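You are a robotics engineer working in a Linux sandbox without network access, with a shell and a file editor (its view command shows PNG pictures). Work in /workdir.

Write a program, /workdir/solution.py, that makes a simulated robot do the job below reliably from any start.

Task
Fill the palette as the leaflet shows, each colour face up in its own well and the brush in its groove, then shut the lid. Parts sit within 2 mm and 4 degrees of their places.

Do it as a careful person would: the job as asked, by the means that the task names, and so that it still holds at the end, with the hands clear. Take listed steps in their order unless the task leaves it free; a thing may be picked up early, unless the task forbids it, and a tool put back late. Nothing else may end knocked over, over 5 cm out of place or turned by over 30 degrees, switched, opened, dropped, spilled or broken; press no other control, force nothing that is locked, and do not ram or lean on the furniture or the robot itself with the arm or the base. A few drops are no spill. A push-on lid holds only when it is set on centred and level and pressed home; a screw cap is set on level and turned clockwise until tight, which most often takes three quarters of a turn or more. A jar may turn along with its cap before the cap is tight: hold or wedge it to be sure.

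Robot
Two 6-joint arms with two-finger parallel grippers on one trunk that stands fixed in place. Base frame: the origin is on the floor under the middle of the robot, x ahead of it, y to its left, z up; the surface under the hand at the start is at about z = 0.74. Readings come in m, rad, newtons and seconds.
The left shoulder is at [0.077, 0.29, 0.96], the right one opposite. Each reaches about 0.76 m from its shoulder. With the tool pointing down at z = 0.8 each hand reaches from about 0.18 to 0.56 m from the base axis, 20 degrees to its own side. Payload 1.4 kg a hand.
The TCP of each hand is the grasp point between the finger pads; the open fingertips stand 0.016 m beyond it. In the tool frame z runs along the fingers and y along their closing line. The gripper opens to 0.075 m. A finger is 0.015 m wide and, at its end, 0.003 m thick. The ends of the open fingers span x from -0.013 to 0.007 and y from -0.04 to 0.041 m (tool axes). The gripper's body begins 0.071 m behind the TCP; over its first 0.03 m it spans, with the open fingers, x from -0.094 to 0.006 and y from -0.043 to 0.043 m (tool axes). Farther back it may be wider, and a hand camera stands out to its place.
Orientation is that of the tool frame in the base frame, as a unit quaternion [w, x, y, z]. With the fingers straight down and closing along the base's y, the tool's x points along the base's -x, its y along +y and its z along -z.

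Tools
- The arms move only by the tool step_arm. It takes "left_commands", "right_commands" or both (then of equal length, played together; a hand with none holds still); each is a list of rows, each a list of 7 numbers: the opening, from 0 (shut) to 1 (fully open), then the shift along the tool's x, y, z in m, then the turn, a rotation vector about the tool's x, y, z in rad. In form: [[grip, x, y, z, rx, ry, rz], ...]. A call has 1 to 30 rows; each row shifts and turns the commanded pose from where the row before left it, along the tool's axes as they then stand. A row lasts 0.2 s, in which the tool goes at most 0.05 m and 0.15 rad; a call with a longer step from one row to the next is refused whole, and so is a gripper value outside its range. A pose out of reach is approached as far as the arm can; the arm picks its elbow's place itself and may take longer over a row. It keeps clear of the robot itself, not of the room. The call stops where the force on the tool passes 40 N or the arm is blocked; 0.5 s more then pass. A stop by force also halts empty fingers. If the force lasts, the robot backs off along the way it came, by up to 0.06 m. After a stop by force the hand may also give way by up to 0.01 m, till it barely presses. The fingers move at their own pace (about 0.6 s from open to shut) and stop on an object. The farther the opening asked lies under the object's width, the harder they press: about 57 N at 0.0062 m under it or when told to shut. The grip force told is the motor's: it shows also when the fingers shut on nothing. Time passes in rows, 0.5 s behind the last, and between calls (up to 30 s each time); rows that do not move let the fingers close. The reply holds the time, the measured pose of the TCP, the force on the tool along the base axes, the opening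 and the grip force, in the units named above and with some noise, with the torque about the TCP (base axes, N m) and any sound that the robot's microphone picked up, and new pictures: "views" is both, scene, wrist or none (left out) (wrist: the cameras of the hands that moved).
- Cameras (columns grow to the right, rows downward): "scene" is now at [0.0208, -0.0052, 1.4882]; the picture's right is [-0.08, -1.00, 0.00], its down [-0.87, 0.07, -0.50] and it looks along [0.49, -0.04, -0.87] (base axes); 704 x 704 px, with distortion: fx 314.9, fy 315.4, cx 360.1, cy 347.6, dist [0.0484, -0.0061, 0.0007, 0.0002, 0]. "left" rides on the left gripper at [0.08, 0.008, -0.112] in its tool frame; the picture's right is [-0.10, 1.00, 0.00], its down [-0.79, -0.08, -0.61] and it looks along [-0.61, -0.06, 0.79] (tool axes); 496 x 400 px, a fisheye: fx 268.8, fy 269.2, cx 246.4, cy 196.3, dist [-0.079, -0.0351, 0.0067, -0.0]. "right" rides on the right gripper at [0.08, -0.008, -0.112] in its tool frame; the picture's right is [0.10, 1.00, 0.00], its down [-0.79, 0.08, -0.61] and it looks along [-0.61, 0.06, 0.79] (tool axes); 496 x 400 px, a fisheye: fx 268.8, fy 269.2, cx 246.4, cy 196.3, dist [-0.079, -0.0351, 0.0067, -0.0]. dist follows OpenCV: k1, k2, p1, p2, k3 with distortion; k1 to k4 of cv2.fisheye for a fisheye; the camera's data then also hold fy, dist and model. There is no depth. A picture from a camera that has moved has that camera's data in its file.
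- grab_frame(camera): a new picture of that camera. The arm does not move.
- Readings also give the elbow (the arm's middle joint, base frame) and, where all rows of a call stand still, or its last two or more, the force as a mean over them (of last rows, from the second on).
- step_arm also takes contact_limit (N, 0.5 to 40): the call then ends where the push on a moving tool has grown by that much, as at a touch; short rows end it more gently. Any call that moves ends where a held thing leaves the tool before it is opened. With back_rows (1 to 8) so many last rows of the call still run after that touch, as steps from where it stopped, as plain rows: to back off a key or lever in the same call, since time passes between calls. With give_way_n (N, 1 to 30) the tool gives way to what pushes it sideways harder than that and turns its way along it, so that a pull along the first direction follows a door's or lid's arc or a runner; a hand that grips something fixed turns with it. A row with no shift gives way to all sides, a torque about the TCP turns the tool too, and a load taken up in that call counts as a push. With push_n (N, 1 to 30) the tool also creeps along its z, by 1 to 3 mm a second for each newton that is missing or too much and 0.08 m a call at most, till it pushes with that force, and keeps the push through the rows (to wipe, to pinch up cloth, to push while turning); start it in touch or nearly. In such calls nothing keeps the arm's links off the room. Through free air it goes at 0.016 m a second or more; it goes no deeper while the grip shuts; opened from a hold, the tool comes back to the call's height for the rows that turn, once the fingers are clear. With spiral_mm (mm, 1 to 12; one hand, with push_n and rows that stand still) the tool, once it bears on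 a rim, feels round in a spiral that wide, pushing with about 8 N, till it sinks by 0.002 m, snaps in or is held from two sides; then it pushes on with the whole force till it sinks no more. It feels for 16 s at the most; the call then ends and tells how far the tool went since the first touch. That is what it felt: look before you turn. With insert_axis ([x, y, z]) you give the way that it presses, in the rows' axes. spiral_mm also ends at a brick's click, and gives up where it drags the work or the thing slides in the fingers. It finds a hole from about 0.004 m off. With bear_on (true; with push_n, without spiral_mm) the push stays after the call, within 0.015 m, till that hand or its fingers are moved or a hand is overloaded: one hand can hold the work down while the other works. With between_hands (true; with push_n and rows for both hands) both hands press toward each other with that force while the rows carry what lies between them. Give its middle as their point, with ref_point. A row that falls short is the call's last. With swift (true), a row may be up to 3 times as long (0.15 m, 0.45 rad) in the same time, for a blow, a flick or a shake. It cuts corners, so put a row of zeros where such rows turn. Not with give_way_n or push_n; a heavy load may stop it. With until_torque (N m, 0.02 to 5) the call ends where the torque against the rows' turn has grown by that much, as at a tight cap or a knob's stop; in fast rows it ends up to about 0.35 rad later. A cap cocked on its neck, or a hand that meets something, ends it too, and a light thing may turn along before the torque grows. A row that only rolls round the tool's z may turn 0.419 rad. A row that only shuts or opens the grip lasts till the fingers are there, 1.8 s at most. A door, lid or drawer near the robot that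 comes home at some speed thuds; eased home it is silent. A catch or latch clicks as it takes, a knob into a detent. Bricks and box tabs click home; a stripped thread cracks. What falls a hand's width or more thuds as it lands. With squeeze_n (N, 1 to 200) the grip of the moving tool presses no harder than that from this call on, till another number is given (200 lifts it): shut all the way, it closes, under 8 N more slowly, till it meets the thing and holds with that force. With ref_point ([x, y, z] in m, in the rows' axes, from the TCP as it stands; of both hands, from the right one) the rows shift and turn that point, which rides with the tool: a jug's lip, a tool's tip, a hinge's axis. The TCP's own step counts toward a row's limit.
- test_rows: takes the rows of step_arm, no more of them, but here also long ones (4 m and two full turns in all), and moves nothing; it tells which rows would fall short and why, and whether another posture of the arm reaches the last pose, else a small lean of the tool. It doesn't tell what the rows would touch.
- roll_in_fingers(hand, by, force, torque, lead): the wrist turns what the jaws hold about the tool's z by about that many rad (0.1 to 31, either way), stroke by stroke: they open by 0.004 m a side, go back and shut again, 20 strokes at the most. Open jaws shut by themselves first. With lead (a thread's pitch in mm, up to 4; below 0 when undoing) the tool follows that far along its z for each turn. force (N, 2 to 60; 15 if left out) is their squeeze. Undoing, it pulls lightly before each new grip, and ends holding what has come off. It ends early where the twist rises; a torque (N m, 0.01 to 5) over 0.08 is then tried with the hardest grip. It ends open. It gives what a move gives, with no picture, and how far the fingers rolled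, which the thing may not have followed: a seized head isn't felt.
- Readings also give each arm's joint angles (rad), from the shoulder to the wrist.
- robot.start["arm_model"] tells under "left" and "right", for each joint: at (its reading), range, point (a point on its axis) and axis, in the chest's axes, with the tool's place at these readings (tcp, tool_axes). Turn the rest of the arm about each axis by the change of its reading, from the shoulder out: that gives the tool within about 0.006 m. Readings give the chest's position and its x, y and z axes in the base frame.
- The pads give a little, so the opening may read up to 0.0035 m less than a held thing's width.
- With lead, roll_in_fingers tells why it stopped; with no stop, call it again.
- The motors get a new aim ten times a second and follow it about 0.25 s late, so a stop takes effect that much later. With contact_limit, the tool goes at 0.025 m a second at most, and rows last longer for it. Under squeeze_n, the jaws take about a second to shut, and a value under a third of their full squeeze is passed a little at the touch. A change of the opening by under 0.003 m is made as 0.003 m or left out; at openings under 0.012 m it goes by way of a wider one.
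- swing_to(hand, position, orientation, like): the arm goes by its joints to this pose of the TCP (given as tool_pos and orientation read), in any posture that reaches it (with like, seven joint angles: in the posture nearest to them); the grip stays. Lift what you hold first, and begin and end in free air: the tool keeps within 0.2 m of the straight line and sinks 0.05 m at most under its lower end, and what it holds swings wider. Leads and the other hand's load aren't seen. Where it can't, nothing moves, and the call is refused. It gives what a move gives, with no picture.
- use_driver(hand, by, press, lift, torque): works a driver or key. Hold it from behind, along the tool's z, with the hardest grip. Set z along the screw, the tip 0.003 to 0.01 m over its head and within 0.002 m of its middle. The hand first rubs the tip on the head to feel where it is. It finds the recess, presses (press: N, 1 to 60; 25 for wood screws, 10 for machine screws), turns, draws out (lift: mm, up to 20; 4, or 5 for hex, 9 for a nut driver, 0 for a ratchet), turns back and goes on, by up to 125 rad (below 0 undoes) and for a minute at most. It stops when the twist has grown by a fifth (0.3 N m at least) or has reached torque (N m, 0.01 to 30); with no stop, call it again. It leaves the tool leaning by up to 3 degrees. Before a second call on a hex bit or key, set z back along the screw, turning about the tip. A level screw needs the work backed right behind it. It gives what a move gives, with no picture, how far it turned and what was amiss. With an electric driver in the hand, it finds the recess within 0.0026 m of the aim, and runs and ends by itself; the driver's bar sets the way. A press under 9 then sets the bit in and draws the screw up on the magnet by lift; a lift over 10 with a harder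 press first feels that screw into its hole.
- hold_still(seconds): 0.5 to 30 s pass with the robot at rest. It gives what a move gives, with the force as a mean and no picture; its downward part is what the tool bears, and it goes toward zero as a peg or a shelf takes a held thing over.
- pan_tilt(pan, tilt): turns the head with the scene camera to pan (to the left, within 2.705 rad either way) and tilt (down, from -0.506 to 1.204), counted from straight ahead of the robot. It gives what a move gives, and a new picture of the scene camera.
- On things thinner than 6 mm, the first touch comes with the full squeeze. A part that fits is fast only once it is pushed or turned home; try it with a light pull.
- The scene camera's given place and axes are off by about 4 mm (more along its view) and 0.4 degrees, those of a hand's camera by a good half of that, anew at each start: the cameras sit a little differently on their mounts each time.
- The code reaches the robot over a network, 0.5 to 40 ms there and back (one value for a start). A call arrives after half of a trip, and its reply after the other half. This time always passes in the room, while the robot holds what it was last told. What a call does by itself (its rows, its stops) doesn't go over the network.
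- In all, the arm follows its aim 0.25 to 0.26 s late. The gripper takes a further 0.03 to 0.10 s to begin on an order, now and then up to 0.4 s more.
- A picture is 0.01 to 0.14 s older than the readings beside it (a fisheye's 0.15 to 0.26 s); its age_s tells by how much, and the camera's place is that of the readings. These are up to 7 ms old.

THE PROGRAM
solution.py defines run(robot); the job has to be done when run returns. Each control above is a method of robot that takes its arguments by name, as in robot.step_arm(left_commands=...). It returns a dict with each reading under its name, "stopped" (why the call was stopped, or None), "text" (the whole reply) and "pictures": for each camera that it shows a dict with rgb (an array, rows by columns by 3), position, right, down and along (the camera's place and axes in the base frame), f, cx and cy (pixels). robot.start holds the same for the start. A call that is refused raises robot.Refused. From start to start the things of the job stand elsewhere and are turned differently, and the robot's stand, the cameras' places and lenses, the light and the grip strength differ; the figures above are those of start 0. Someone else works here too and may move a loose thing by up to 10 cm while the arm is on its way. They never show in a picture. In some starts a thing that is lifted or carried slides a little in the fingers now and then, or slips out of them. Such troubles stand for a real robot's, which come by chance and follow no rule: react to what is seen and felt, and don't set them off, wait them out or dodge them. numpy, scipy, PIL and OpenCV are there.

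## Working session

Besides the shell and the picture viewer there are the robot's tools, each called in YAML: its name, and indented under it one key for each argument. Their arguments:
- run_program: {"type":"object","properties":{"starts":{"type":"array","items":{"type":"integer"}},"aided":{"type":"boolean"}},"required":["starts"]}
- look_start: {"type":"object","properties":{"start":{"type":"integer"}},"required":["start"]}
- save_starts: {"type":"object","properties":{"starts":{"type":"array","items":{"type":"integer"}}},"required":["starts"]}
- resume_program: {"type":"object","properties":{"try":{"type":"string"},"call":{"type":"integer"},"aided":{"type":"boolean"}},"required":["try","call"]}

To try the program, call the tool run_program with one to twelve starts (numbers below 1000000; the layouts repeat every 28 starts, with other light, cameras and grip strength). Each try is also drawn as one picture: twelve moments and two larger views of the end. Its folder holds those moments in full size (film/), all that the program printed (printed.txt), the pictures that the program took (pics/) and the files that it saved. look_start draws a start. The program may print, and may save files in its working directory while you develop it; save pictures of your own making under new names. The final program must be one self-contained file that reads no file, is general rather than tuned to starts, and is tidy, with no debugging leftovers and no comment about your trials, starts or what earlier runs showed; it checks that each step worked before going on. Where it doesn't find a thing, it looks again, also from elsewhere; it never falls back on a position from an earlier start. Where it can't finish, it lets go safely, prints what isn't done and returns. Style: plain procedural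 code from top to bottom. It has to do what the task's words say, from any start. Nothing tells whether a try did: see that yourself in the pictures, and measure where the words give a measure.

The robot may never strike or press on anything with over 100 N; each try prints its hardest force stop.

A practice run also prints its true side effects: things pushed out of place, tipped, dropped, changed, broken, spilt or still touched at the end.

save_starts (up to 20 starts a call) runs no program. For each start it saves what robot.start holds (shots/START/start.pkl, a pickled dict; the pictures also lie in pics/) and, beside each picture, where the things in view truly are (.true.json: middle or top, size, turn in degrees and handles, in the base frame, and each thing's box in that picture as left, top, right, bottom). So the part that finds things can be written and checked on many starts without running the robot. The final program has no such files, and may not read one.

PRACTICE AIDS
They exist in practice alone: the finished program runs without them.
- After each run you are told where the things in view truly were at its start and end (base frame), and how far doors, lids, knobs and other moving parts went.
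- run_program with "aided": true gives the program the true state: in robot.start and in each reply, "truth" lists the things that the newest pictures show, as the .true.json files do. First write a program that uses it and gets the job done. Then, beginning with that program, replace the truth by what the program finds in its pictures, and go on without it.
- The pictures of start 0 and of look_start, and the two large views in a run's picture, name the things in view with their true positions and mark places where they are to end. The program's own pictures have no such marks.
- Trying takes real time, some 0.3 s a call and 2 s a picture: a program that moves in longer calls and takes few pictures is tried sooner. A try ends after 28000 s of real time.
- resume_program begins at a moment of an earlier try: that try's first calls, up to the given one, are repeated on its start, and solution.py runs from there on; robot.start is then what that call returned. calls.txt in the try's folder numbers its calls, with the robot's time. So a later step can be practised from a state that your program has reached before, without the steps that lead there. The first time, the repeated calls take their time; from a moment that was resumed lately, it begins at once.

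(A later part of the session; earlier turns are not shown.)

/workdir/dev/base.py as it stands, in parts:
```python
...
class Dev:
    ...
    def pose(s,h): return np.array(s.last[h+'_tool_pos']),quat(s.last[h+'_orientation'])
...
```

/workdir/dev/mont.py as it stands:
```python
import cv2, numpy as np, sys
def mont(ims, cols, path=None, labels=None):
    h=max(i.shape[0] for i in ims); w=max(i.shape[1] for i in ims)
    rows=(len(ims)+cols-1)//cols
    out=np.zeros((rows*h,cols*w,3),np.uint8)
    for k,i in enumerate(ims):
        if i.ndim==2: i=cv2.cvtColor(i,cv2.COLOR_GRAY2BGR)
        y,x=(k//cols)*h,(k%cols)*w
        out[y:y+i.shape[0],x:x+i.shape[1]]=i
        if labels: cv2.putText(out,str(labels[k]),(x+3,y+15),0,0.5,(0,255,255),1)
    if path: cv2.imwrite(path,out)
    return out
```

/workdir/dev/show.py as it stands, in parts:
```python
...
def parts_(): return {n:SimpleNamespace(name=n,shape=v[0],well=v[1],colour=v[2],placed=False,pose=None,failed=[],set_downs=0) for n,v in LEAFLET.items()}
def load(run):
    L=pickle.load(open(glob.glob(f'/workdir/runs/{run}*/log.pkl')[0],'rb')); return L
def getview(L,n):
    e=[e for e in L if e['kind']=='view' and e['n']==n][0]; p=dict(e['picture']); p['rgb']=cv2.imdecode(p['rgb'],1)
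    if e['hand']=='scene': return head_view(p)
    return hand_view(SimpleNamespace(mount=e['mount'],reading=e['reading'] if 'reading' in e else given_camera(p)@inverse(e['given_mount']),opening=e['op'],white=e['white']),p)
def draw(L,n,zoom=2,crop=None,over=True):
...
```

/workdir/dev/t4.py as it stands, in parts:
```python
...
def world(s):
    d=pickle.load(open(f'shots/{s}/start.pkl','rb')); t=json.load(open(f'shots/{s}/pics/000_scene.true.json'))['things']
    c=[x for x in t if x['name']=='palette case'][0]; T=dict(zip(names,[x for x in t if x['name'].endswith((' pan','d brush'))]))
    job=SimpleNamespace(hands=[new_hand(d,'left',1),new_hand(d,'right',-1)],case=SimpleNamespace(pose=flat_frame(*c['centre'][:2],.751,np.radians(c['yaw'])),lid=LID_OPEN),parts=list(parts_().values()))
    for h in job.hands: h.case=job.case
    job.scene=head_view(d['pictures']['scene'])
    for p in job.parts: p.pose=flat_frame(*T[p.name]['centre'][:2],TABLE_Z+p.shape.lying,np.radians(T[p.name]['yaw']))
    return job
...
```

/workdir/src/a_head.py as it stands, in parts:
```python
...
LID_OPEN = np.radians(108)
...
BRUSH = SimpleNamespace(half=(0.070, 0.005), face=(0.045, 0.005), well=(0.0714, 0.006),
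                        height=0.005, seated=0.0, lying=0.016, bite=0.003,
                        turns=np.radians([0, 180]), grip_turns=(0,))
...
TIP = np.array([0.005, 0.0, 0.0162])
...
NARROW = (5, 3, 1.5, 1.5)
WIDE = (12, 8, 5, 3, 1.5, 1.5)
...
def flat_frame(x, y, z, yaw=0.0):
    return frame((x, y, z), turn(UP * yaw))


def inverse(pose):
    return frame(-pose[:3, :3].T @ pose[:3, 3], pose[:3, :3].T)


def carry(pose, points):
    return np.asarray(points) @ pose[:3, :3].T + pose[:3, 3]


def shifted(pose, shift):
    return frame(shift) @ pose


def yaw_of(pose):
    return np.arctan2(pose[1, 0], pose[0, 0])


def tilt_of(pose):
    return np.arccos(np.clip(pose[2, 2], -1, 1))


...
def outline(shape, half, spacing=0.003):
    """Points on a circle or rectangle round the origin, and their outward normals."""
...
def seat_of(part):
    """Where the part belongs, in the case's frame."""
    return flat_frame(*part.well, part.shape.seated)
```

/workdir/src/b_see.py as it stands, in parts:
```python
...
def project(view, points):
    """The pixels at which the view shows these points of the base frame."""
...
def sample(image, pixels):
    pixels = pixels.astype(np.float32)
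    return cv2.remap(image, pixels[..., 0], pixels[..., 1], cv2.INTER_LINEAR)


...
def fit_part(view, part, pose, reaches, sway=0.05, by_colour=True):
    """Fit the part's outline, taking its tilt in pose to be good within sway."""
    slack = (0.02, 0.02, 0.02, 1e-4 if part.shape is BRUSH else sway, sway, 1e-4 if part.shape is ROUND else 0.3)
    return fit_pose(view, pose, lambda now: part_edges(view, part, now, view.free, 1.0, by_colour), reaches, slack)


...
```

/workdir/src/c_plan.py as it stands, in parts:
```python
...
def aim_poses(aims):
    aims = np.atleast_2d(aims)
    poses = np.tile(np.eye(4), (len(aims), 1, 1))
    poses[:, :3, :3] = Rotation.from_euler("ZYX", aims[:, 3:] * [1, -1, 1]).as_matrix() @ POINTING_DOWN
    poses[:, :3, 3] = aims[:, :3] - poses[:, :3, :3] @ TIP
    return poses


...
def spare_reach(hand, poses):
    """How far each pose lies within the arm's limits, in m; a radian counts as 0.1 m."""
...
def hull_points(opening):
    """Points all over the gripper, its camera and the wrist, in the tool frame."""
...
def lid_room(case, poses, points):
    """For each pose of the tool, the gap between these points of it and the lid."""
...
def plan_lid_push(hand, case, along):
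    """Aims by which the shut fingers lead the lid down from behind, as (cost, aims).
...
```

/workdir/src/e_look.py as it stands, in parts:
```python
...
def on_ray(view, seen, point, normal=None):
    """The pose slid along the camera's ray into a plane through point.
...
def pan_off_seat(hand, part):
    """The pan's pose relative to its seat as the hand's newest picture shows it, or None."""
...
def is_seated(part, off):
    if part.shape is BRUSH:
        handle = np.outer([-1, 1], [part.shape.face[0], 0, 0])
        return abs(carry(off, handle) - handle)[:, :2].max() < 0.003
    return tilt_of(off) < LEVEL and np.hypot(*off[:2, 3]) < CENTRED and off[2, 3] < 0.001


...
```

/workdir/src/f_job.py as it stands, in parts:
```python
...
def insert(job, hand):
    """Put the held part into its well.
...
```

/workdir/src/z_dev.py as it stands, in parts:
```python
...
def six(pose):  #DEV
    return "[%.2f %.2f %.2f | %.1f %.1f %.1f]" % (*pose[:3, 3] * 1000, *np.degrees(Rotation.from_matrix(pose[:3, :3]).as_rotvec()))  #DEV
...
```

```bash
cd /workdir && cat > dev/t5.py <<'E'
import sys; sys.path.insert(0,'dev')
from t4 import *
for s in range(28):
    job=world(s); out=[]
    for dx in (0,0.015,0.05):
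        case=SimpleNamespace(pose=shifted(job.case.pose,[dx,0,0]),lid=LID_OPEN)
        plans=[(*plan_lid_push(h,case,a),h,a) for h in job.hands for a in (-0.085,-0.045,0,0.045,0.085)]
        c,aims,h,a=min(plans,key=lambda p:p[0]+10*abs(p[3]))
        b=aims[0]+np.r_[0.025*case.pose[:3,1],0,0,0]; P=aim_poses([aims[0],b,b+[0,0,.05,0,0,0]])
        out.append('%5.1f %s %4.0f l%2.0f spare %s room %s |'%(c,h.name[0],a*1000,np.degrees(aims[0][4]),(spare_reach(h,P)*1000).round().astype(int),(lid_room(case,P[1:],hull_points(0))*1000).round().astype(int)))
    print(s,job.case.pose[:2,3],round(np.degrees(yaw_of(job.case.pose))),*out)
E
python dev/t5.py; cat dev/moved.py; for r in 021 022 023 024; do python dev/moved.py $r 2>&1 | cut -c1-200; done
```

```text
0 [ 0.453 -0.021] -41   2.6 l  -45 l15 spare [51 43 25] room [25 44] |   2.3 l  -85 l10 spare [52 44 26] room [26 44] |   2.8 l  -85 l15 spare [43 34 17] room [25 44] |
1 [ 0.466 -0.015] -85   4.8 l  -85 l35 spare [53 31 16] room [20 52] |   5.4 l  -85 l35 spare [39 18  3] room [20 52] |   7.4 l  -85 l45 spare [40 17  6] room [18 55] |
2 [0.478 0.01 ] -3   3.4 l  -45 l15 spare [79 80 62] room [25 44] |   3.4 l  -45 l15 spare [76 77 60] room [25 44] |   3.4 l  -85 l15 spare [77 79 61] room [25 44] |
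3 [0.489 0.101] 22   3.8 l    0 l25 spare [110 111  92] room [24 45] |   4.1 l    0 l20 spare [94 96 77] room [23 44] |   4.6 l    0 l20 spare [87 90 72] room [23 44] |
4 [ 0.549 -0.081] -82  10.0 r   85 l50 spare [ 24  -1 -10] room [17 55] |  14.1 r   85 l50 spare [ 10 -15 -25] room [17 55] |   inf l  -85 l 0 spare [-219 -240 -251] room [17 39] |
5 [ 0.416 -0.126] -142   2.2 r    0 l 5 spare [43 38 18] room [25 43] |   2.3 r    0 l10 spare [54 45 28] room [26 44] |   2.5 r    0 l15 spare [46 34 17] room [24 44] |
6 [0.451 0.071] -78   2.9 l  -85 l20 spare [48 27 10] room [23 45] |   3.3 l  -85 l25 spare [55 33 17] room [23 46] |   4.4 l  -85 l30 spare [40 18  3] room [23 50] |
7 [ 0.482 -0.014] -85   5.4 l  -85 l35 spare [39 17  3] room [20 52] |   6.1 l  -85 l40 spare [43 21  8] room [20 53] |   8.6 l  -85 l50 spare [38 16  6] room [15 55] |
8 [0.466 0.033] -17   2.3 l  -45 l10 spare [62 62 44] room [24 42] |   2.5 l  -45 l10 spare [59 59 40] room [26 43] |   2.3 l  -85 l 5 spare [45 45 26] room [26 43] |
9 [ 0.523 -0.091] -143   2.4 r   85 l15 spare [60 48 30] room [24 44] |   2.6 r   85 l15 spare [46 34 17] room [24 44] |   3.6 r   85 l25 spare [57 45 28] room [23 45] |
10 [0.478 0.019] 1   3.9 l    0 l15 spare [72 74 56] room [24 44] |   3.7 l  -45 l20 spare [92 94 75] room [25 45] |   3.9 l  -45 l15 spare [70 72 55] room [25 44] |
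11 [0.541 0.064] -41   3.1 l  -85 l20 spare [52 40 22] room [22 43] |   3.5 l  -85 l25 spare [60 47 30] room [23 45] |   4.7 l  -85 l30 spare [48 35 19] room [23 46] |
12 [ 0.511 -0.012] -23   2.4 l  -85 l10 spare [53 53 34] room [26 43] |   2.8 l  -85 l10 spare [44 42 24] room [26 43] |   3.5 l  -85 l20 spare [57 55 37] room [24 43] |
13 [ 0.587 -0.06 ] 176   3.9 r   85 l15 spare [70 72 54] room [25 44] |   4.4 r   85 l15 spare [65 68 50] room [25 44] |   5.3 r   85 l20 spare [56 63 44] room [26 45] |
14 [ 0.449 -0.025] -115   2.5 r   85 l15 spare [48 30 13] room [23 43] |   2.8 r   85 l20 spare [55 37 20] room [23 45] |   3.7 r   85 l25 spare [44 25  9] room [23 46] |
15 [ 0.446 -0.165] -170   2.0 r    0 l 5 spare [52 51 33] room [25 43] |   2.0 r    0 l 5 spare [48 46 28] room [25 43] |   2.3 r    0 l10 spare [52 48 30] room [25 43] |
16 [0.428 0.06 ] 9   3.5 l    0 l20 spare [ 99 101  81] room [24 44] |   3.5 l    0 l20 spare [98 99 80] room [24 44] |   3.7 l    0 l20 spare [92 94 76] room [25 44] |
17 [ 0.5   -0.115] 173   3.3 r    0 l 5 spare [45 47 29] room [22 44] |   3.1 r   45 l15 spare [81 83 64] room [26 45] |   3.3 r   45 l10 spare [59 61 43] room [25 44] |
18 [ 0.471 -0.069] -138   2.4 r   45 l15 spare [60 49 31] room [24 44] |   2.5 r   45 l15 spare [47 35 17] room [24 44] |   2.6 r   85 l15 spare [47 34 16] room [24 44] |
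19 [0.501 0.029] -131   3.3 r   85 l20 spare [45 34 16] room [22 43] |   3.7 r   85 l25 spare [54 42 25] room [23 45] |   5.0 r   85 l30 spare [44 31 15] room [23 46] |
20 [ 0.418 -0.029] -99   2.6 r   85 l15 spare [40 19  2] room [24 44] |   3.0 r   85 l20 spare [47 26  9] room [23 45] |   3.9 r   85 l30 spare [54 32 17] room [23 50] |
21 [0.515 0.046] -24   2.2 l  -85 l10 spare [57 56 38] room [25 43] |   2.3 l  -85 l10 spare [53 50 32] room [25 43] |   2.8 l  -85 l15 spare [44 39 21] room [24 43] |
22 [ 0.503 -0.009] -14   2.8 l  -85 l15 spare [76 77 59] room [25 43] |   3.0 l  -85 l15 spare [73 73 55] room [25 43] |   3.4 l  -85 l15 spare [59 62 43] room [25 43] |
23 [ 0.461 -0.022] -60   2.9 l  -85 l20 spare [56 41 24] room [21 43] |   3.1 l  -85 l20 spare [43 28 11] room [21 43] |   4.4 l  -85 l30 spare [53 37 21] room [23 48] |
24 [0.454 0.056] -13   2.5 l    0 l10 spare [57 58 40] room [26 43] |   2.8 l    0 l10 spare [53 53 34] room [26 43] |   2.4 l  -45 l10 spare [56 56 38] room [24 42] |
25 [ 0.536 -0.03 ] -60   5.4 l  -85 l35 spare [50 34 19] room [19 48] |   6.2 l  -85 l35 spare [36 20  6] room [19 48] |   8.5 l  -85 l45 spare [39 22 10] room [18 55] |
26 [ 0.543 -0.121] -104   5.7 r   85 l40 spare [50 27 14] room [20 53] |   6.5 r   85 l40 spare [35 12 -1] room [20 53] |   9.6 r   85 l50 spare [28  5 -5] room [15 54] |
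27 [0.412 0.043] -15   2.4 l    0 l 5 spare [52 52 34] room [25 43] |   2.5 l    0 l 5 spare [47 48 30] room [25 43] |   2.8 l    0 l10 spare [52 52 34] room [26 43] |
import sys; sys.path.insert(0,'dev')
from show import *
for run in sys.argv[1:]:
  L=load(run); prev=None; n=0
  for e in L:
    if e['kind']=='view': n=e['n']
    if e['kind']=='call' and e['truth']:
        t=e['truth']; t=t['things'] if isinstance(t,dict) else t
        now=[(x['name'],np.array(x['centre'])) for x in t if 'centre' in x and 'lid' not in x['name']]
        tip=carry(e['read'],TIP)
        if prev:
          for nm,c in prev:
            d=min([np.linalg.norm(c-k) for m,k in now if m==nm] or [0])
            if d>.012 and np.linalg.norm(c-ptip)>.015 and len([1 for m,k in now if m==nm])==len([1 for m,k in prev if m==nm]): print(run,'#%d t=%.0f'%(n,e['t']),nm,c,'moved %.0f'%(d*1000),'tip',tip.round(3),e['hand'])
        prev,ptip=now,tip
021 #21 t=117 round colour pan [ 0.591 -0.031  0.776] moved 35 tip [ 0.555 -0.04   0.776] right
022 #54 t=298 round colour pan [ 0.49  -0.297  0.748] moved 30 tip [ 0.498 -0.296  0.791] right
023 #13 t=73 round colour pan [0.277 0.015 0.789] moved 193 tip [0.448 0.098 0.788] left
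023 #25 t=136 round colour pan [0.258 0.093 0.878] moved 179 tip [0.413 0.08  0.789] left
023 #63 t=313 round colour pan [0.303 0.026 0.837] moved 107 tip [0.456 0.043 0.792] left
023 #123 t=617 oblong powder pan [ 0.289 -0.131  0.751] moved 20 tip [ 0.281 -0.155  0.773] left
023 #123 t=622 oblong powder pan [ 0.289 -0.132  0.771] moved 216 tip [0.511 0.045 0.797] left
023 #149 t=754 oblong powder pan [ 0.286 -0.13   0.749] moved 20 tip [ 0.278 -0.152  0.772] left
023 #149 t=759 oblong powder pan [ 0.286 -0.131  0.769] moved 302 tip [0.496 0.109 0.794] left
024 #21 t=104 round colour pan [0.487 0.135 0.748] moved 31 tip [0.494 0.132 0.793] left
024 #105 t=576 round colour pan [ 0.335 -0.106  0.837] moved 96 tip [ 0.376 -0.037  0.781] right
024 #105 t=578 round colour pan [ 0.368 -0.027  0.793] moved 21 tip [ 0.377 -0.037  0.76 ] right
```

```bash
cd /workdir && echo 115; sed -n '/#16[0-9] == /,/#19[0-9] == brush/p' runs/024_start115/dev.txt | grep -E "==|shut|skew.*cost|infeas|laid|set down" | cut -c1-170; echo 133;  sed -n '/#7[0-9] == /,/#92/p' runs/024_start133/dev.txt | cut -c1-170 | head -30; echo 138; sed -n '/#2[0-3] == /,/#33/p' runs/024_start138/dev.txt | cut -c1-170 | head -14; echo 127; sed -n '/#8[4-7] == /,/#103/p' runs/024_start127/dev.txt | cut -c1-170 | head -30
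```

```text
115
#162 == cream left turn 1.6 lean 20  [7.7 0.3 6. ]
#167 shut 0.0469 [-0.39 0.47 0.43 | 0.4 -0.6 -1.2] range -3.2
#168 case skew [-7.25 5.86 0.10 | 1.7 0.5 1.7] 0.96 aim [ 0.56  0.17  0.79 -1.15  0.33  0.02] cost 6.2
#168 entry infeasible
#168 set down at [ 0.33 -0.08  0.74 -2.6   0.34  0.01]
#170 == cream left turn 1.6 lean 20  [6.8 0.2 6. ]
#175 shut 0.0469 [0.14 0.67 -1.01 | 0.1 0.7 1.5] range -0.5
#176 case skew [-7.36 6.78 -0.75 | 1.7 0.7 1.7] 0.95 aim [ 0.54  0.17  0.79 -1.17  0.32 -0.02] cost 6.0
#176 entry infeasible
#176 set down at [ 0.3   0.02  0.74 -1.41  0.34 -0.01]
#178 == cream left turn 1.6 lean 20  [7.2 0.4 6. ]
#183 shut 0.0469 [0.42 0.11 0.17 | 0.7 -0.2 0.7] range -0.4
#183 entry infeasible
#183 set down at [ 0.33 -0.06  0.74 -2.28  0.34  0.  ]
#185 == cream left turn 1.6 lean 20  [7.8 0.4 6. ]
#191 shut 0.0469 [0.07 -0.10 0.10 | -0.5 0.2 -0.7] range -1.1
#192 case skew [-7.74 6.23 -0.62 | 1.6 0.6 1.5] 0.95 aim [ 0.54  0.17  0.79 -1.14  0.33 -0.02] cost 5.7
#194 laid [-1.  0. -0.] [ 0.  1. -0.] [3.95 -4.01 1.08 | 0.2 -0.0 -0.7] tip 3.4 range -4.5 share 0.92 room 1 [3, 2, 2]
#203 == brush right turn 0.0 lean 0 stop [7.3 3.4 0.6]
#207 shut 0.0085 [-1.32 -0.18 0.19 | 0.3 0.4 -0.1] range 0.3
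#207 set down at [ 0.3  -0.08  0.74  0.53  0.01 -0.01]
#209 == brush left turn 0.0 lean 15  [1.9 0.9 0.6]
#213 shut 0.0085 [-0.59 -0.02 -1.00 | -0.2 0.7 -0.1] range -0.4
#214 case skew [-7.44 5.36 2.68 | 1.8 -0.1 1.6] 0.97 aim [0.51 0.06 0.78 0.4  0.26 0.04] cost 0.6
#216 laid [0. 0. 0.] [1. 0. 0.] [-4.21 0.65 0.10 | 0.2 0.1 0.3] tip 2.6 range -0.8 share 0.96 room 81 [3, 3, 6]
133
#74 == blue right turn 0.0 lean 20  [2.6 1.5 0.1]
#75 spot blue 0.95
#75 skew [-8.48 -7.57 -3.15 | 0.1 2.4 0.0] aim [ 0.52 -0.12  0.79  0.    0.35  0.  ]
#77 touch [-9.11 -0.70 7.80 | -0.2 0.7 0.0] F 6.1 cmd [ -0.2  -1.2 -16.8]
#78 round [-0.6 -1.1  0.5] [5, 5]
#79 BAD GRIP 0.0
#80 head blue 1.05 [ 0.52  -0.118]
#80 == blue right turn 0.0 lean 20  [3.7 2.3 0.1]
#81 spot blue 0.96
#81 skew [-10.31 -1.26 -3.52 | 1.5 1.7 0.0] aim [ 0.52 -0.12  0.79  0.52  0.35  0.  ]
#83 touch [-4.48 -0.68 4.20 | -0.4 0.7 -0.0] F 4.8 cmd [ -0.   -0.4 -12.7]
#84 round [-0.1  0.1 -0.3] [7, 6]
#85 BAD GRIP 0.0
#86 head blue 1.05 [ 0.52  -0.118]
#86 == blue right turn 0.0 lean 20  [3.7 2.2 0.1]
#87 spot blue 0.95
#87 skew [-4.76 -9.94 -3.18 | -0.1 1.7 0.0] aim [ 0.52 -0.12  0.79 -0.35  0.35  0.  ]
#89 touch [0.65 0.26 -0.11 | 0.3 0.4 -0.0] F 3.0 cmd [-1.6  0.8 -9.5]
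#90 round [0.3 0.1 0.1] [6, 5]
#91 shut 0.0304 [-0.58 0.24 -1.10 | 0.3 -0.9 -0.1] range -0.3
#92 FIT blue 1 [0.71 1.   0.63]
138
#20 == red left turn 0.0 lean 15 stop [13.   0.6  2.5]
#21 spot red 0.96
#21 skew [-2.58 2.84 -0.52 | -1.3 0.1 0.0] aim [ 0.55  0.13  0.79 -0.17  0.26  0.  ]
#23 touch [-1.66 0.45 1.52 | 0.3 0.3 0.0] F 3.3 cmd [ -0.7   2.  -11.2]
#24 round [-0.9  0.4  2.1] [6, 10]
#25 round [-1.3  0.6 -1.5] [10, 10]
#26 round [ 0.8 -0.2  0.8] [10, 4]
#27 BAD GRIP 0.0
#28 head red 1.03 [0.55  0.126]
#28 == red left turn 0.0 lean 20 stop [13.   0.7  2.5]
#29 spot red 0.97
#29 skew [1.19 3.55 -1.28 | -1.5 -0.1 0.0] aim [0.55 0.13 0.79 0.52 0.35 0.  ]
#31 touch [-0.83 0.55 0.45 | -0.3 0.7 0.0] F 2.3 cmd [-2.4  2.7 -8.6]
#32 round [-0.1  0.3  0.5] [6, 10]
127
#84 == blue right turn 0.0 lean 35  [10.2  8.7  0. ]
#85 spot blue 0.97
#85 skew [3.56 11.00 -0.65 | 5.0 -1.1 0.0] aim [ 0.51 -0.33  0.79  1.57  0.61  0.  ]
#87 touch [-33.18 -0.10 14.46 | 0.1 -0.1 0.0] F 11.9 cmd [ -4.9   0.1 -34.7]
#88 round [-0.9  2.  -2. ] [10, 9]
#89 round [-0.9 -0.2 -1. ] [9, 5]
#90 BAD GRIP 0.0
#91 head blue 0.68 [ 0.502 -0.318]
#91 == blue right turn 0.0 lean 5  [7.9 7.4 0. ]
#92 spot blue 0.98
#92 skew [-12.85 3.36 1.01 | 0.6 4.5 -0.0] aim [ 0.49 -0.36  0.79  0.   -0.09  0.  ]
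#93 FIT blue 2 [0.08 0.31 1.  ]
#94 touch [3.81 0.07 1.33 | -0.5 0.5 0.0] F 3.0 cmd [-1.7  1.5 -8.5]
#94 SETTLE STOP None [-0.027  0.    -0.024]
#94    ! 499.1 right stopped in row 10 (right hand): the arm was blocked; the commanded pose is now the measured one []
#95 head blue 0.70 [ 0.5   -0.318]
#95 == blue right turn 0.0 lean 20  [8.5 8.1 0. ]
#96 spot blue 0.97
#96 skew [6.51 10.96 -0.78 | 4.3 -1.5 0.0] aim [ 0.51 -0.35  0.79  1.75  0.35 -0.  ]
#96 pick infeasible
#97 head blue 0.70 [ 0.5   -0.318]
#97 == blue right turn 0.0 lean 5  [8.5 8.1 0. ]
#98 spot blue 0.92
#98 skew [-36.97 -4.49 -10.70 | -1.4 5.3 -0.0] aim [ 0.5  -0.35  0.79 -0.35 -0.09  0.  ]
#99 FIT blue 1 [0.14 0.39 0.14]
#100 head blue 0.69 [ 0.5   -0.316]
#100 == blue right turn 0.0 lean 40 stop [12.7 10.7  0. ]
#101 spot blue 0.97
#101 skew [1.85 11.45 -1.74 | 4.7 0.3 0.0] aim [ 0.51 -0.33  0.79  1.4   0.7   0.  ]
#103 touch [-1.01 -1.98 0.16 | -0.0 0.4 -0.0] F 6.2 cmd [-17.    9.7 -29. ]
```

```bash
cd /workdir && sed -n 1,80p dev/show.py; grep -h "seated? cream" runs/02[34]*/dev.txt | cut -c1-140
```

```text
import pickle,json,time,sys,glob
sys.path.insert(0,'/workdir/dev')
from mont import mont
exec('\n'.join(open(f).read() for f in sorted(glob.glob('/workdir/src/*.py'))))
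np.set_printoptions(suppress=True,linewidth=200)
def parts_(): return {n:SimpleNamespace(name=n,shape=v[0],well=v[1],colour=v[2],placed=False,pose=None,failed=[],set_downs=0) for n,v in LEAFLET.items()}
def load(run):
    L=pickle.load(open(glob.glob(f'/workdir/runs/{run}*/log.pkl')[0],'rb')); return L
def getview(L,n):
    e=[e for e in L if e['kind']=='view' and e['n']==n][0]; p=dict(e['picture']); p['rgb']=cv2.imdecode(p['rgb'],1)
    if e['hand']=='scene': return head_view(p)
    return hand_view(SimpleNamespace(mount=e['mount'],reading=e['reading'] if 'reading' in e else given_camera(p)@inverse(e['given_mount']),opening=e['op'],white=e['white']),p)
def draw(L,n,zoom=2,crop=None,over=True):
    v=getview(L,n); im=cv2.resize(v.picture['rgb'][...,::-1],None,fx=zoom,fy=zoom,interpolation=cv2.INTER_CUBIC); P=parts_()
    def dots(pts,c):
        for u in project(v,pts):
            if np.abs(u).max()<3000: cv2.circle(im,tuple(np.round(((u+.5)*zoom-.5)*8).astype(int)),6,c,-1,shift=3)
    if over:
      for e in L:
        if e.get('n')==n and e['kind']=='case':
            for p in P.values(): dots(carry(e['pose'],outline(p.shape,p.shape.well)[0]+[*p.well,0]),(0,255,0))
            dots(carry(e['pose'],outline(OBLONG,CASE_HALF,.005)[0]),(0,255,0))
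        if e.get('n')==n and e['kind']=='part':
            s=P[e['name']].shape; dots(carry(e['pose'],outline(s,s.face)[0]),(255,255,0))
    if crop:
        c=project(v,carry(v.tool,[TIP]))[0]; x,y=int((c[0]-crop[0])*zoom),int((c[1]-crop[1])*zoom); im=im[max(y,0):y+2*crop[1]*zoom,max(x,0):x+2*crop[0]*zoom]
    return im
if __name__=='__main__':
    L=load(sys.argv[1]); ns=eval(sys.argv[2]); z=int(sys.argv[3]) if len(sys.argv)>3 else 1; crop=eval(sys.argv[4]) if len(sys.argv)>4 else None
    ims=[draw(L,n,z,crop,len(sys.argv)<6) for n in ns]
    mont(ims,min(len(ims),max(1,2000//ims[0].shape[1])),'/workdir/view/a.png',list(ns))
#190 seated? cream 0.85 [0.43 1.04 0.00 | -0.5 -0.2 -1.0] pinned [0.43 1.04] TRUTH [ 0. -0. -1.] tilt 0
#178 seated? cream 0.98 [-0.24 0.38 0.44 | -0.2 -0.3 0.1] pinned [-0.23  0.21] TRUTH [-1. -1. -1.] tilt 0
#168 seated? cream 0.96 [-0.52 -0.41 0.85 | -1.4 0.6 -0.7] pinned [-0.11 -0.37] TRUTH [ 1. -1. -1.] tilt 0
#160 seated? cream 0.90 [-0.43 -1.07 0.14 | 1.5 -0.1 -0.3] pinned [-0.44 -0.9 ] TRUTH [-1. -1. -1.] tilt 0
#158 seated? cream 0.91 [0.02 -0.57 -0.52 | 1.5 1.2 0.7] pinned [ 0.07 -1.2 ] TRUTH [-0. -1. -1.] tilt 0
#202 seated? cream 0.94 [0.80 3.38 3.01 | -3.1 -0.6 0.9] pinned [0.67 0.9 ] TRUTH [ 0. -1. -1.] tilt 0
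#201 seated? cream 0.97 [0.23 -2.05 1.08 | 1.8 -0.7 -0.1] pinned [ 0.18 -0.76] TRUTH [-1. -2. -1.] tilt 0
#180 seated? cream 0.86 [0.22 -8.58 2.93 | 1.5 3.0 2.2] pinned [ 0.09 -4.39] TRUTH [-0. -5.  1.] tilt 11
#185 seated? cream 0.98 [0.08 0.29 -0.18 | -0.3 0.1 -0.6] pinned [0.09 0.03] TRUTH [-1. -1. -1.] tilt 0
#174 seated? cream 1.00 [-0.47 0.16 1.65 | -4.5 -1.3 -0.3] pinned [-0.42 -0.42] TRUTH [-0. -1. -1.] tilt 0
#179 seated? cream 0.99 [-0.64 0.06 1.48 | -4.9 -3.5 0.5] pinned [-0.6  -0.46] TRUTH [-0. -1. -1.] tilt 0
#184 seated? cream 0.98 [-0.62 0.33 1.99 | -4.1 -4.8 0.9] pinned [-0.58 -0.35] TRUTH [-0. -1. -1.] tilt 0
#189 seated? cream 0.97 [-0.73 0.68 2.83 | -4.6 -4.1 0.9] pinned [-0.61 -0.22] TRUTH [-0. -1. -1.] tilt 0
#191 seated? cream 0.94 [0.17 -2.38 1.92 | 1.3 0.4 0.1] pinned [ 0.11 -0.36] TRUTH [-0. -1. -1.] tilt 0
#171 seated? cream 0.91 [0.46 -1.36 -2.70 | -4.4 -0.6 1.5] pinned [0.82 0.49] TRUTH [ 0.  0. -1.] tilt 0
#176 seated? cream 0.91 [0.53 -1.31 -1.57 | -2.1 0.2 0.7] pinned [ 0.75 -0.22] TRUTH [ 0.  0. -1.] tilt 0
#204 seated? cream 0.93 [0.12 0.86 -0.58 | -0.5 0.3 0.5] pinned [0.15 0.07] TRUTH [-1. -2. -1.] tilt 0
#194 seated? cream 1.00 [0.65 0.05 -0.28 | 1.0 -0.7 -0.3] pinned [0.77 0.04] TRUTH [ 1.  0. -1.] tilt 0
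#215 seated? cream 1.00 [-2.39 -1.78 -3.33 | -4.5 1.3 -0.0] pinned [-2.22 -0.5 ] TRUTH [ 0. -2. -1.] tilt 0
#220 seated? cream 0.97 [0.04 0.65 1.79 | -3.2 -2.7 0.7] pinned [-0.08  0.07] TRUTH [ 0. -2. -1.] tilt 0
#225 seated? cream 0.99 [-2.04 -1.12 -1.83 | -4.0 -1.1 0.4] pinned [-1.89 -0.49] TRUTH [ 0. -2. -1.] tilt 0
#230 seated? cream 0.91 [0.31 0.48 1.42 | -4.0 4.1 -1.0] pinned [0.22 0.01] TRUTH [ 0. -2. -1.] tilt 0
#232 seated? cream 0.92 [0.07 -0.15 0.16 | -0.4 -0.1 -0.4] pinned [0.08 0.04] TRUTH [ 0. -2. -1.] tilt 0
#166 seated? cream 0.92 [-0.16 0.83 -0.60 | -0.7 -0.1 -0.0] pinned [-0.09 -0.02] TRUTH [-1. -2. -1.] tilt 0
#165 seated? cream 0.89 [0.74 0.26 -0.47 | 1.6 0.0 -0.5] pinned [ 0.74 -0.26] TRUTH [ 1. -1. -1.] tilt 0
#191 seated? cream 0.89 [0.11 -1.00 1.07 | 1.2 -0.2 -0.3] pinned [0.13 0.23] TRUTH [ 0. -1. -1.] tilt 0
```

```bash
cd /workdir && python dev/show.py 024_start127 "[85,87,92,94,101,103]" 1 && cp view/a.png view/b.png && python - <<'E'
import sys; sys.path.insert(0,'dev')
from show import *
ims=[]
for r,n in (('024_start120',180),('024_start120',185),('024_start121',184),('024_start129',215),('024_start116',201),('024_start115',202)):
    L=load(r); v=getview(L,n); e=[e for e in L if e.get('n')==n and e['kind']=='part'][-1]
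    c=project(v,e['pose'][None,:3,3])[0]; z=4
    for over in (False,True):
        im=draw(L,n,z,None,over); x,y=int((c[0]-60)*z),int((c[1]-50)*z); ims.append(im[max(y,0):y+100*z,max(x,0):x+120*z])
mont(ims,4,'/workdir/view/a.png',list(range(12)))
E
grep -h " touch \[" runs/02[34]*/dev.txt | awk '{print int($5+100.5)-100}' | sort -n | uniq -c | tr '\n' ';'
```

```text
      1 -7;      1 -5;      3 -4;      2 -3;     15 -2;     36 -1;     57 0;     61 1;     35 2;     14 3;      4 4;      1 5;      1 6;      1 8;      1 14;
```

View /workdir/view/a.png

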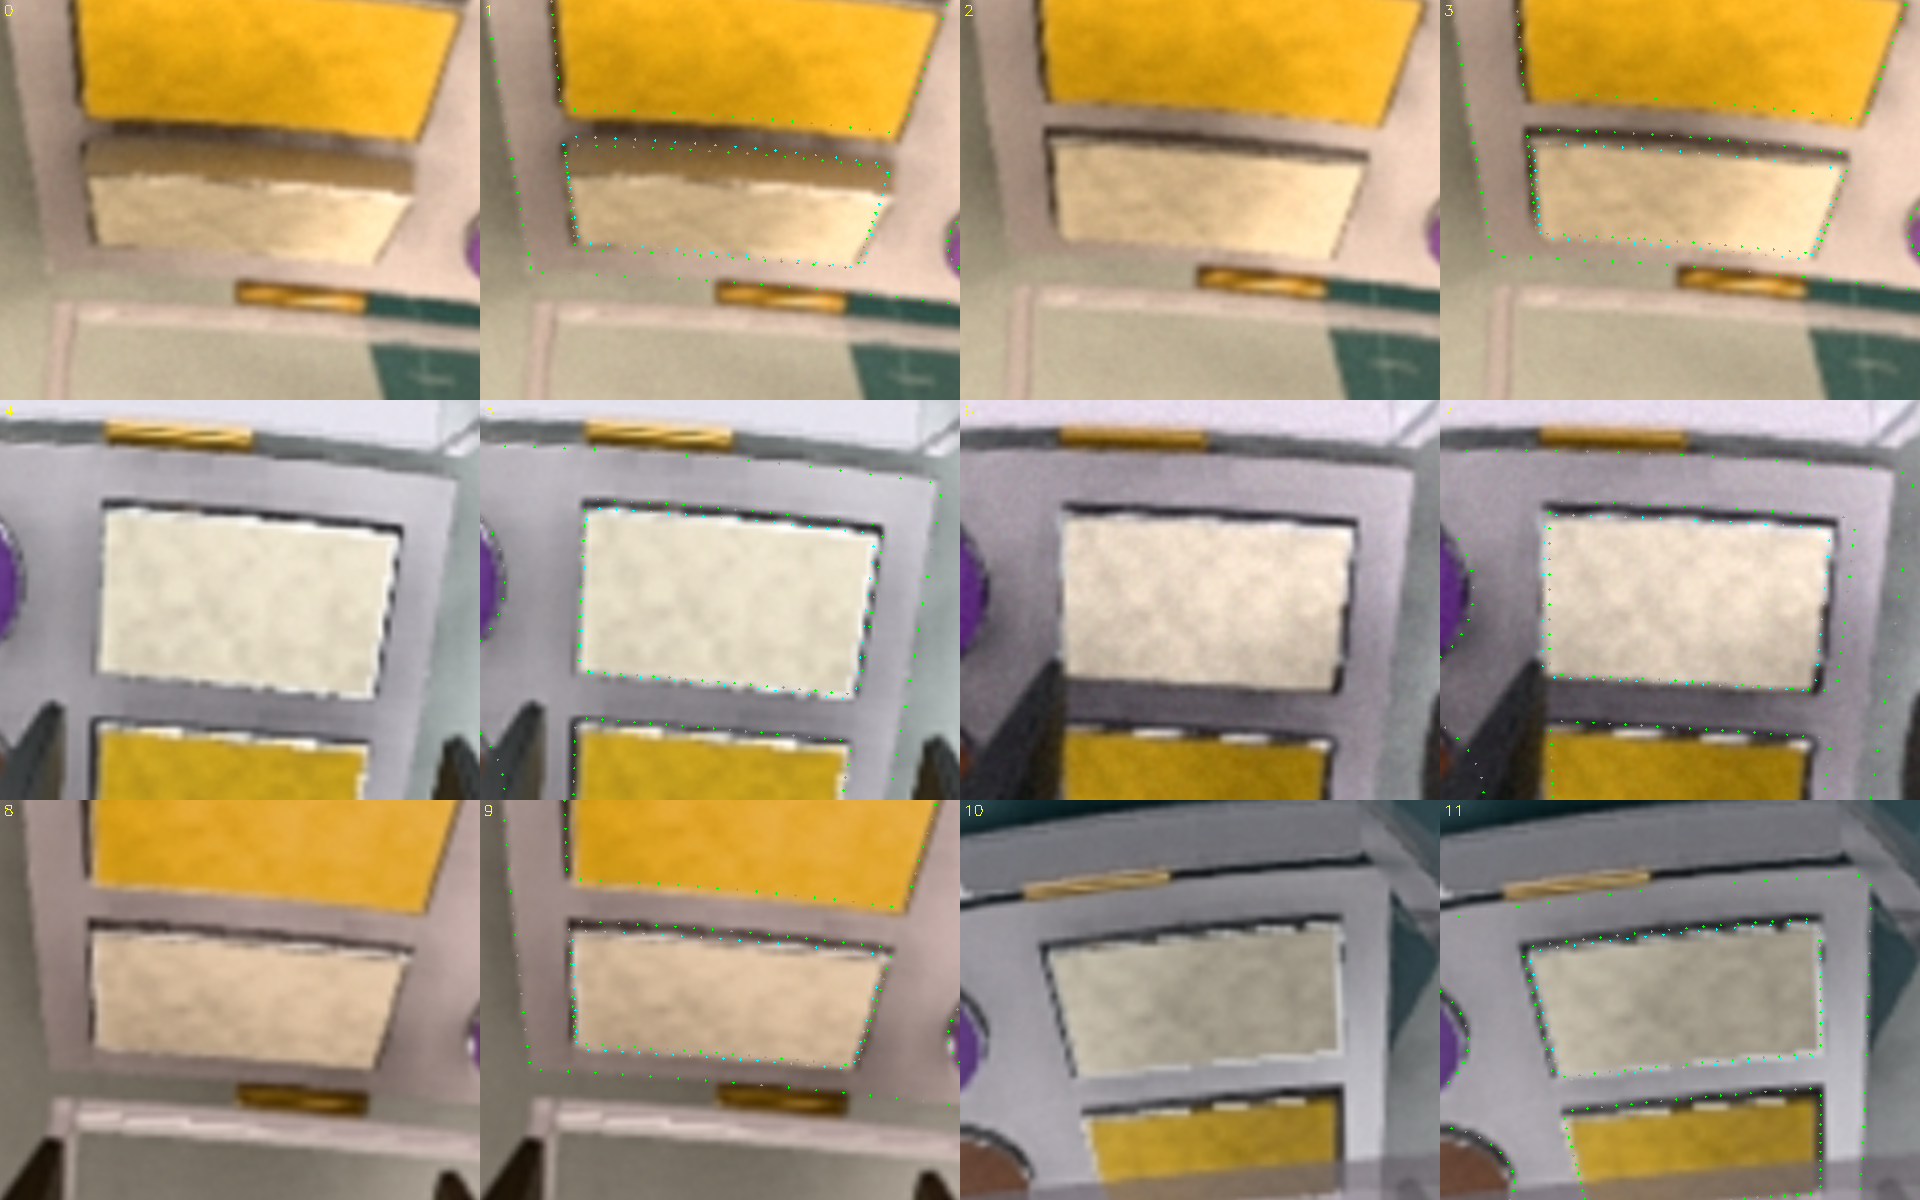

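View /workdir/view/b.png

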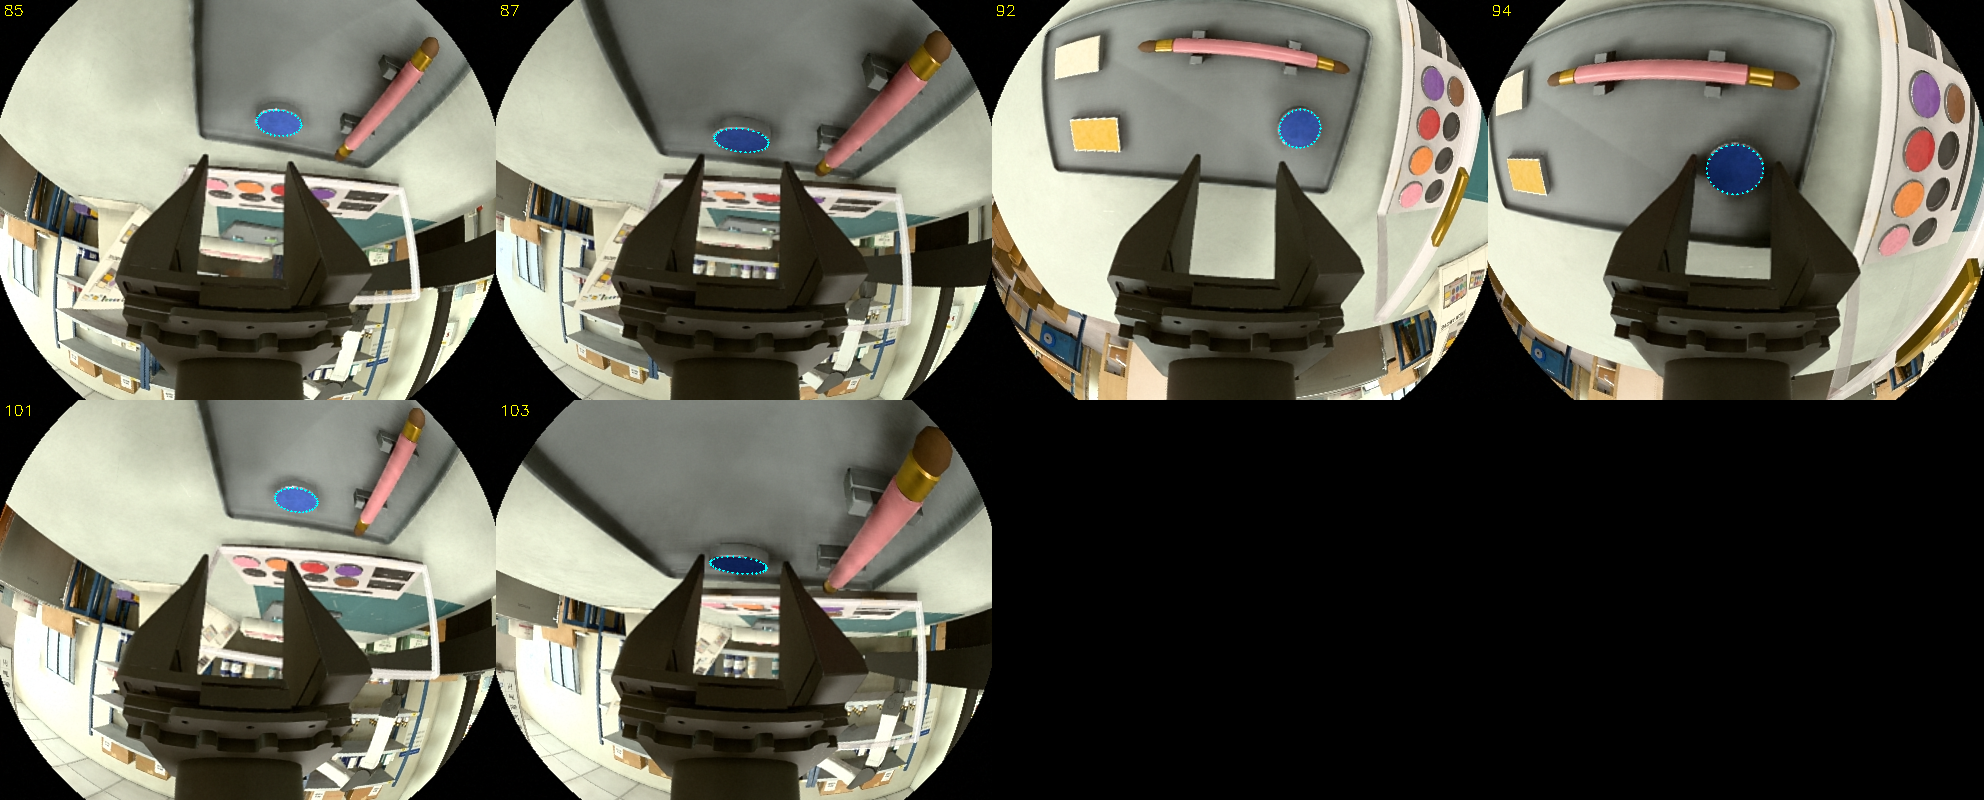

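```bash
cd /workdir && cat > dev/mk_seat.py <<'E'
import sys; sys.path.insert(0,'dev')
from show import *
out=[]
for f in sorted(glob.glob('runs/02[2-9]*/log.pkl')+glob.glob('runs/03*/log.pkl')):
    L=pickle.load(open(f,'rb')); truth=None; views={}; P=parts_()
    for e in L:
        if e['kind']=='call': truth=e['truth']
        if e['kind']=='view': views[e['n']]=(e,truth)
        if e['kind']=='case' and e['share']>.67 and views[e['n']][1]:
            v,t=views[e['n']]; t=t['things'] if isinstance(t,dict) else t
            c=[x for x in t if x['name']=='palette case']
            if not c: continue
            C=flat_frame(*c[0]['centre'][:2],.751,np.radians(c[0]['yaw']))
            tipz=carry(inverse(e['pose'])@v['reading'],TIP)[2]
            for nm in e['placed'][-1:]+[k for k in e['placed'][:-1] if k=='cream']:
                p=P[nm]
                if p.shape is BRUSH or tipz<0.012: continue
                o=[(carry(inverse(C@flat_frame(*p.well,0)),x['centre'])*1000,x.get('tilt')) for x in t if x['name'].endswith(' pan')]
                if not o: continue
                d,tilt=min(o,key=lambda x:np.linalg.norm(x[0]))
                if np.linalg.norm(d)>12: continue
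                out.append(dict(run=f.split('/')[1],n=e['n'],view=v,case=e['pose'],placed=e['placed'],name=nm,d=d,tilt=tilt,seated=d[2]<-.5 and not tilt,tipz=tipz))
pickle.dump(out,open('dev/seat.pkl','wb'))
import collections; print(collections.Counter((o['name'],o['seated']) for o in out))
E
python dev/mk_seat.py
cat > dev/t6.py <<'E'
import sys; sys.path.insert(0,'dev')
from show import *
import show
D=pickle.load(open('dev/seat.pkl','rb')); P=parts_()
def view_of(o): return getview([o['view']],o['n'])
if __name__=='__main__':
  show.say=lambda *a:None; show.dev_truth=lambda p:''
  import collections; cnt=collections.Counter()
  for o in D:
    v=view_of(o); p=P[o['name']]; h=SimpleNamespace(view=v,case=SimpleNamespace(pose=o['case']))
    seat=o['case']@seat_of(p); vis=sample(v.free,project(v,carry(seat,outline(p.shape,p.shape.face)[0]))[None]).mean()
    if vis<.9: continue
    off=pan_off_seat(h,p); r=None if off is None else bool(is_seated(p,off)); cnt[o['name'] if o['name'] in('cream','yellow') else 'round',bool(o['seated']),r]+=1
    if r and not o['seated']: print('FALSE SEATED',o['run'],o['n'],o['name'],o['d'].round(),o['tilt'],six(off),'eye',(carry(inverse(seat),v.camera[:3,3])*1000).round())
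  print(sorted(cnt.items(),key=str))
E
python dev/t6.py
```

```text
Counter({('cream', True): 158, ('yellow', True): 68, ('blue', True): 57, ('green', True): 56, ('purple', True): 55, ('red', True): 55, ('orange', True): 54, ('brown', True): 53, ('teal', True): 53, ('yellow', np.False_): 53, ('pink', True): 52, ('cream', np.False_): 31, ('teal', np.False_): 5})
[(('cream', False, False), 28), (('cream', True, False), 37), (('cream', True, None), 2), (('cream', True, True), 82), (('round', False, False), 5), (('round', True, False), 1), (('round', True, None), 11), (('round', True, True), 303), (('yellow', False, False), 27), (('yellow', True, False), 2), (('yellow', True, None), 5), (('yellow', True, True), 50)]
```

```bash
cd /workdir && cat > dev/t7.py <<'E'
import sys; sys.path.insert(0,'dev')
from t6 import *
import show
p=P['cream']; S=[]
for o in D:
    if o['name']!='cream': continue
    v=view_of(o); seat=o['case']@seat_of(p); vis=sample(v.free,project(v,carry(seat,outline(p.shape,p.shape.face)[0]))[None]).mean()
    eye=carry(inverse(seat),v.camera[:3,3])
    if vis>=.9 and np.linalg.norm(eye)<.21: S.append((o,v,seat,eye))
def table(sig,sway,verbose=False):
    old=show.colour_signal; show.colour_signal=lambda part:np.array(sig); R=[]
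    for o,v,seat,eye in S:
        seen,share=max((fit_part(v,p,seat,r,sway) for r in (NARROW[1:],NARROW,WIDE)),key=lambda f:f[1])
        off=inverse(seat)@on_ray(v,seen,seat[:3,3],seat[:3,2]); free=inverse(seat)@seen
        R.append((o['seated'],np.degrees(tilt_of(off)),np.hypot(*off[:2,3])*1000,share,free[2,3]*1000))
        if verbose and not o['seated']: print(o['run'],o['n'],o['d'].round(),o['tilt'],np.round(R[-1][1:],2),(eye*1000).round())
    show.colour_signal=old; return np.array(R,float)
if __name__=='__main__':
  for sig in ([.8,.3,-.7],[.8,.5,-.6],[.6,.6,-.3],[.8,.3,-1.0]):
    R=table(sig,.2,sig==[.8,.3,-.7]); y=R[:,0]>0
    print(sig,y.sum(),(~y).sum(),'pos tilt',np.percentile(R[y,1],[50,80,90,97]).round(1),'off',np.percentile(R[y,2],[50,80,90,97]).round(1),'share',np.percentile(R[y,3],[3,10,50]).round(2))
    for t,c in ((4,2.5),(6,2.5),(6,2),(7,2)): ok=(R[:,1]<t)&(R[:,2]<c)&(R[:,3]>.7)&(R[:,4]<4); print('   ',t,c,'missed',(y&~ok).sum(),'false',(~y&ok).sum(),end='')
    print()
E
python dev/t7.py
```

```text
023_start13 174 [-0. -5.  1.] 11 [11.6   3.3   0.98  8.09] [ 92. -18. 159.]
023_start13 175 [-0. -5.  1.] 11 [10.6   3.19  0.96  6.34] [ 90. -16. 138.]
023_start22 156 [-1. -2.  1.] 11 [10.66  2.23  1.    5.87] [-125.  -70.  116.]
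023_start22 157 [-1. -2.  1.] 11 [10.44  3.    0.99  5.14] [-128.  -70.   95.]
023_start22 158 [-1. -2.  1.] 11 [10.07  3.32  0.98  4.96] [-128.  -69.   86.]
024_start114 154 [-0. -5.  2.] 11 [10.58  4.34  0.91  6.86] [-123.  -69.  120.]
024_start114 155 [-0. -5.  2.] 11 [11.31  4.69  0.9   6.63] [-125.  -67.  103.]
024_start116 197 [-0. -5.  1.] 11 [8.68 1.15 0.85 3.97] [  12. -155.  120.]
024_start120 177 [-0. -5.  1.] 11 [11.56  3.74  1.    6.94] [-128.  -67.  101.]
024_start120 178 [-0. -5.  1.] 11 [11.47  4.83  0.98  5.99] [-130.  -69.   80.]
024_start120 180 [-0. -5.  1.] 11 [3.37 4.39 0.86 2.93] [   4. -143.   97.]
024_start120 181 [-0. -5.  1.] 11 [11.35  3.79  1.    7.65] [-126.  -79.  101.]
024_start120 182 [-0. -5.  1.] 11 [11.69  5.15  0.96  6.98] [-128.  -78.   80.]
024_start120 183 [-0. -5.  1.] 11 [11.41  5.68  0.95  6.36] [-128.  -78.   75.]
024_start121 170 [-0. -4.  1.] 12 [10.96  3.68  1.    3.99] [ 79. -20. 164.]
024_start121 171 [-0. -4.  1.] 12 [11.34  3.65  0.98  4.02] [ 80. -19. 142.]
024_start121 172 [-0. -4.  1.] 12 [11.25  3.86  0.98  3.64] [ 80. -18. 138.]
024_start122 167 [ 1. -4.  4.] 0 [1.51 6.73 0.9  8.74] [-119.  -12.  131.]
024_start122 168 [ 1. -4.  4.] 0 [7.49 3.11 0.96 7.46] [-113.  -12.  114.]
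024_start124 200 [-0. -6.  2.] 12 [10.26  4.43  0.97  6.18] [-111. -100.  102.]
024_start124 201 [-0. -6.  2.] 12 [10.56  5.4   0.94  5.56] [-115.  -98.   81.]
024_start127 190 [ 4. -1.  1.] 7 [7.78 5.07 0.77 7.84] [  73. -124.  124.]
024_start127 191 [ 4. -1.  1.] 7 [7.1  5.25 0.81 6.23] [  82. -124.   93.]
024_start127 192 [ 4. -1.  1.] 7 [5.37 5.92 0.79 3.46] [  78. -127.   88.]
024_start129 211 [-0. -5.  1.] 11 [10.07  2.77  0.98  7.64] [ 80. -25. 171.]
024_start129 212 [-0. -5.  1.] 11 [12.02  2.84  0.94  8.05] [ 77. -21. 150.]
024_start133 162 [-0. -3.  1.] 11 [9.72 3.61 1.   6.33] [-113. -103.  104.]
024_start133 163 [-0. -3.  1.] 11 [9.96 5.45 0.98 7.2 ] [-118. -104.   82.]
[0.8, 0.3, -0.7] 70 28 pos tilt [1.6 3.4 5.8 8.6] off [0.5 0.8 1.1 1.2] share [0.78 0.88 0.94]
    4 2.5 missed 15 false 0    6 2.5 missed 9 false 0    6 2 missed 10 false 0    7 2 missed 6 false 0
[0.8, 0.5, -0.6] 70 28 pos tilt [1.8 4.4 6.3 9. ] off [0.5 1.  1.3 2.2] share [0.65 0.81 0.92]
    4 2.5 missed 21 false 0    6 2.5 missed 13 false 0    6 2 missed 14 false 0    7 2 missed 11 false 0
[0.6, 0.6, -0.3] 70 28 pos tilt [1.9 4.7 6.5 8.8] off [0.6 1.1 1.4 2.4] share [0.64 0.77 0.92]
    4 2.5 missed 24 false 0    6 2.5 missed 15 false 0    6 2 missed 16 false 0    7 2 missed 13 false 0
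[0.8, 0.3, -1.0] 70 28 pos tilt [1.2 3.  4.1 7.7] off [0.5 0.9 1.  1.2] share [0.88 0.92 0.98]
    4 2.5 missed 9 false 0    6 2.5 missed 5 false 0    6 2 missed 7 false 0    7 2 missed 7 false 0
```

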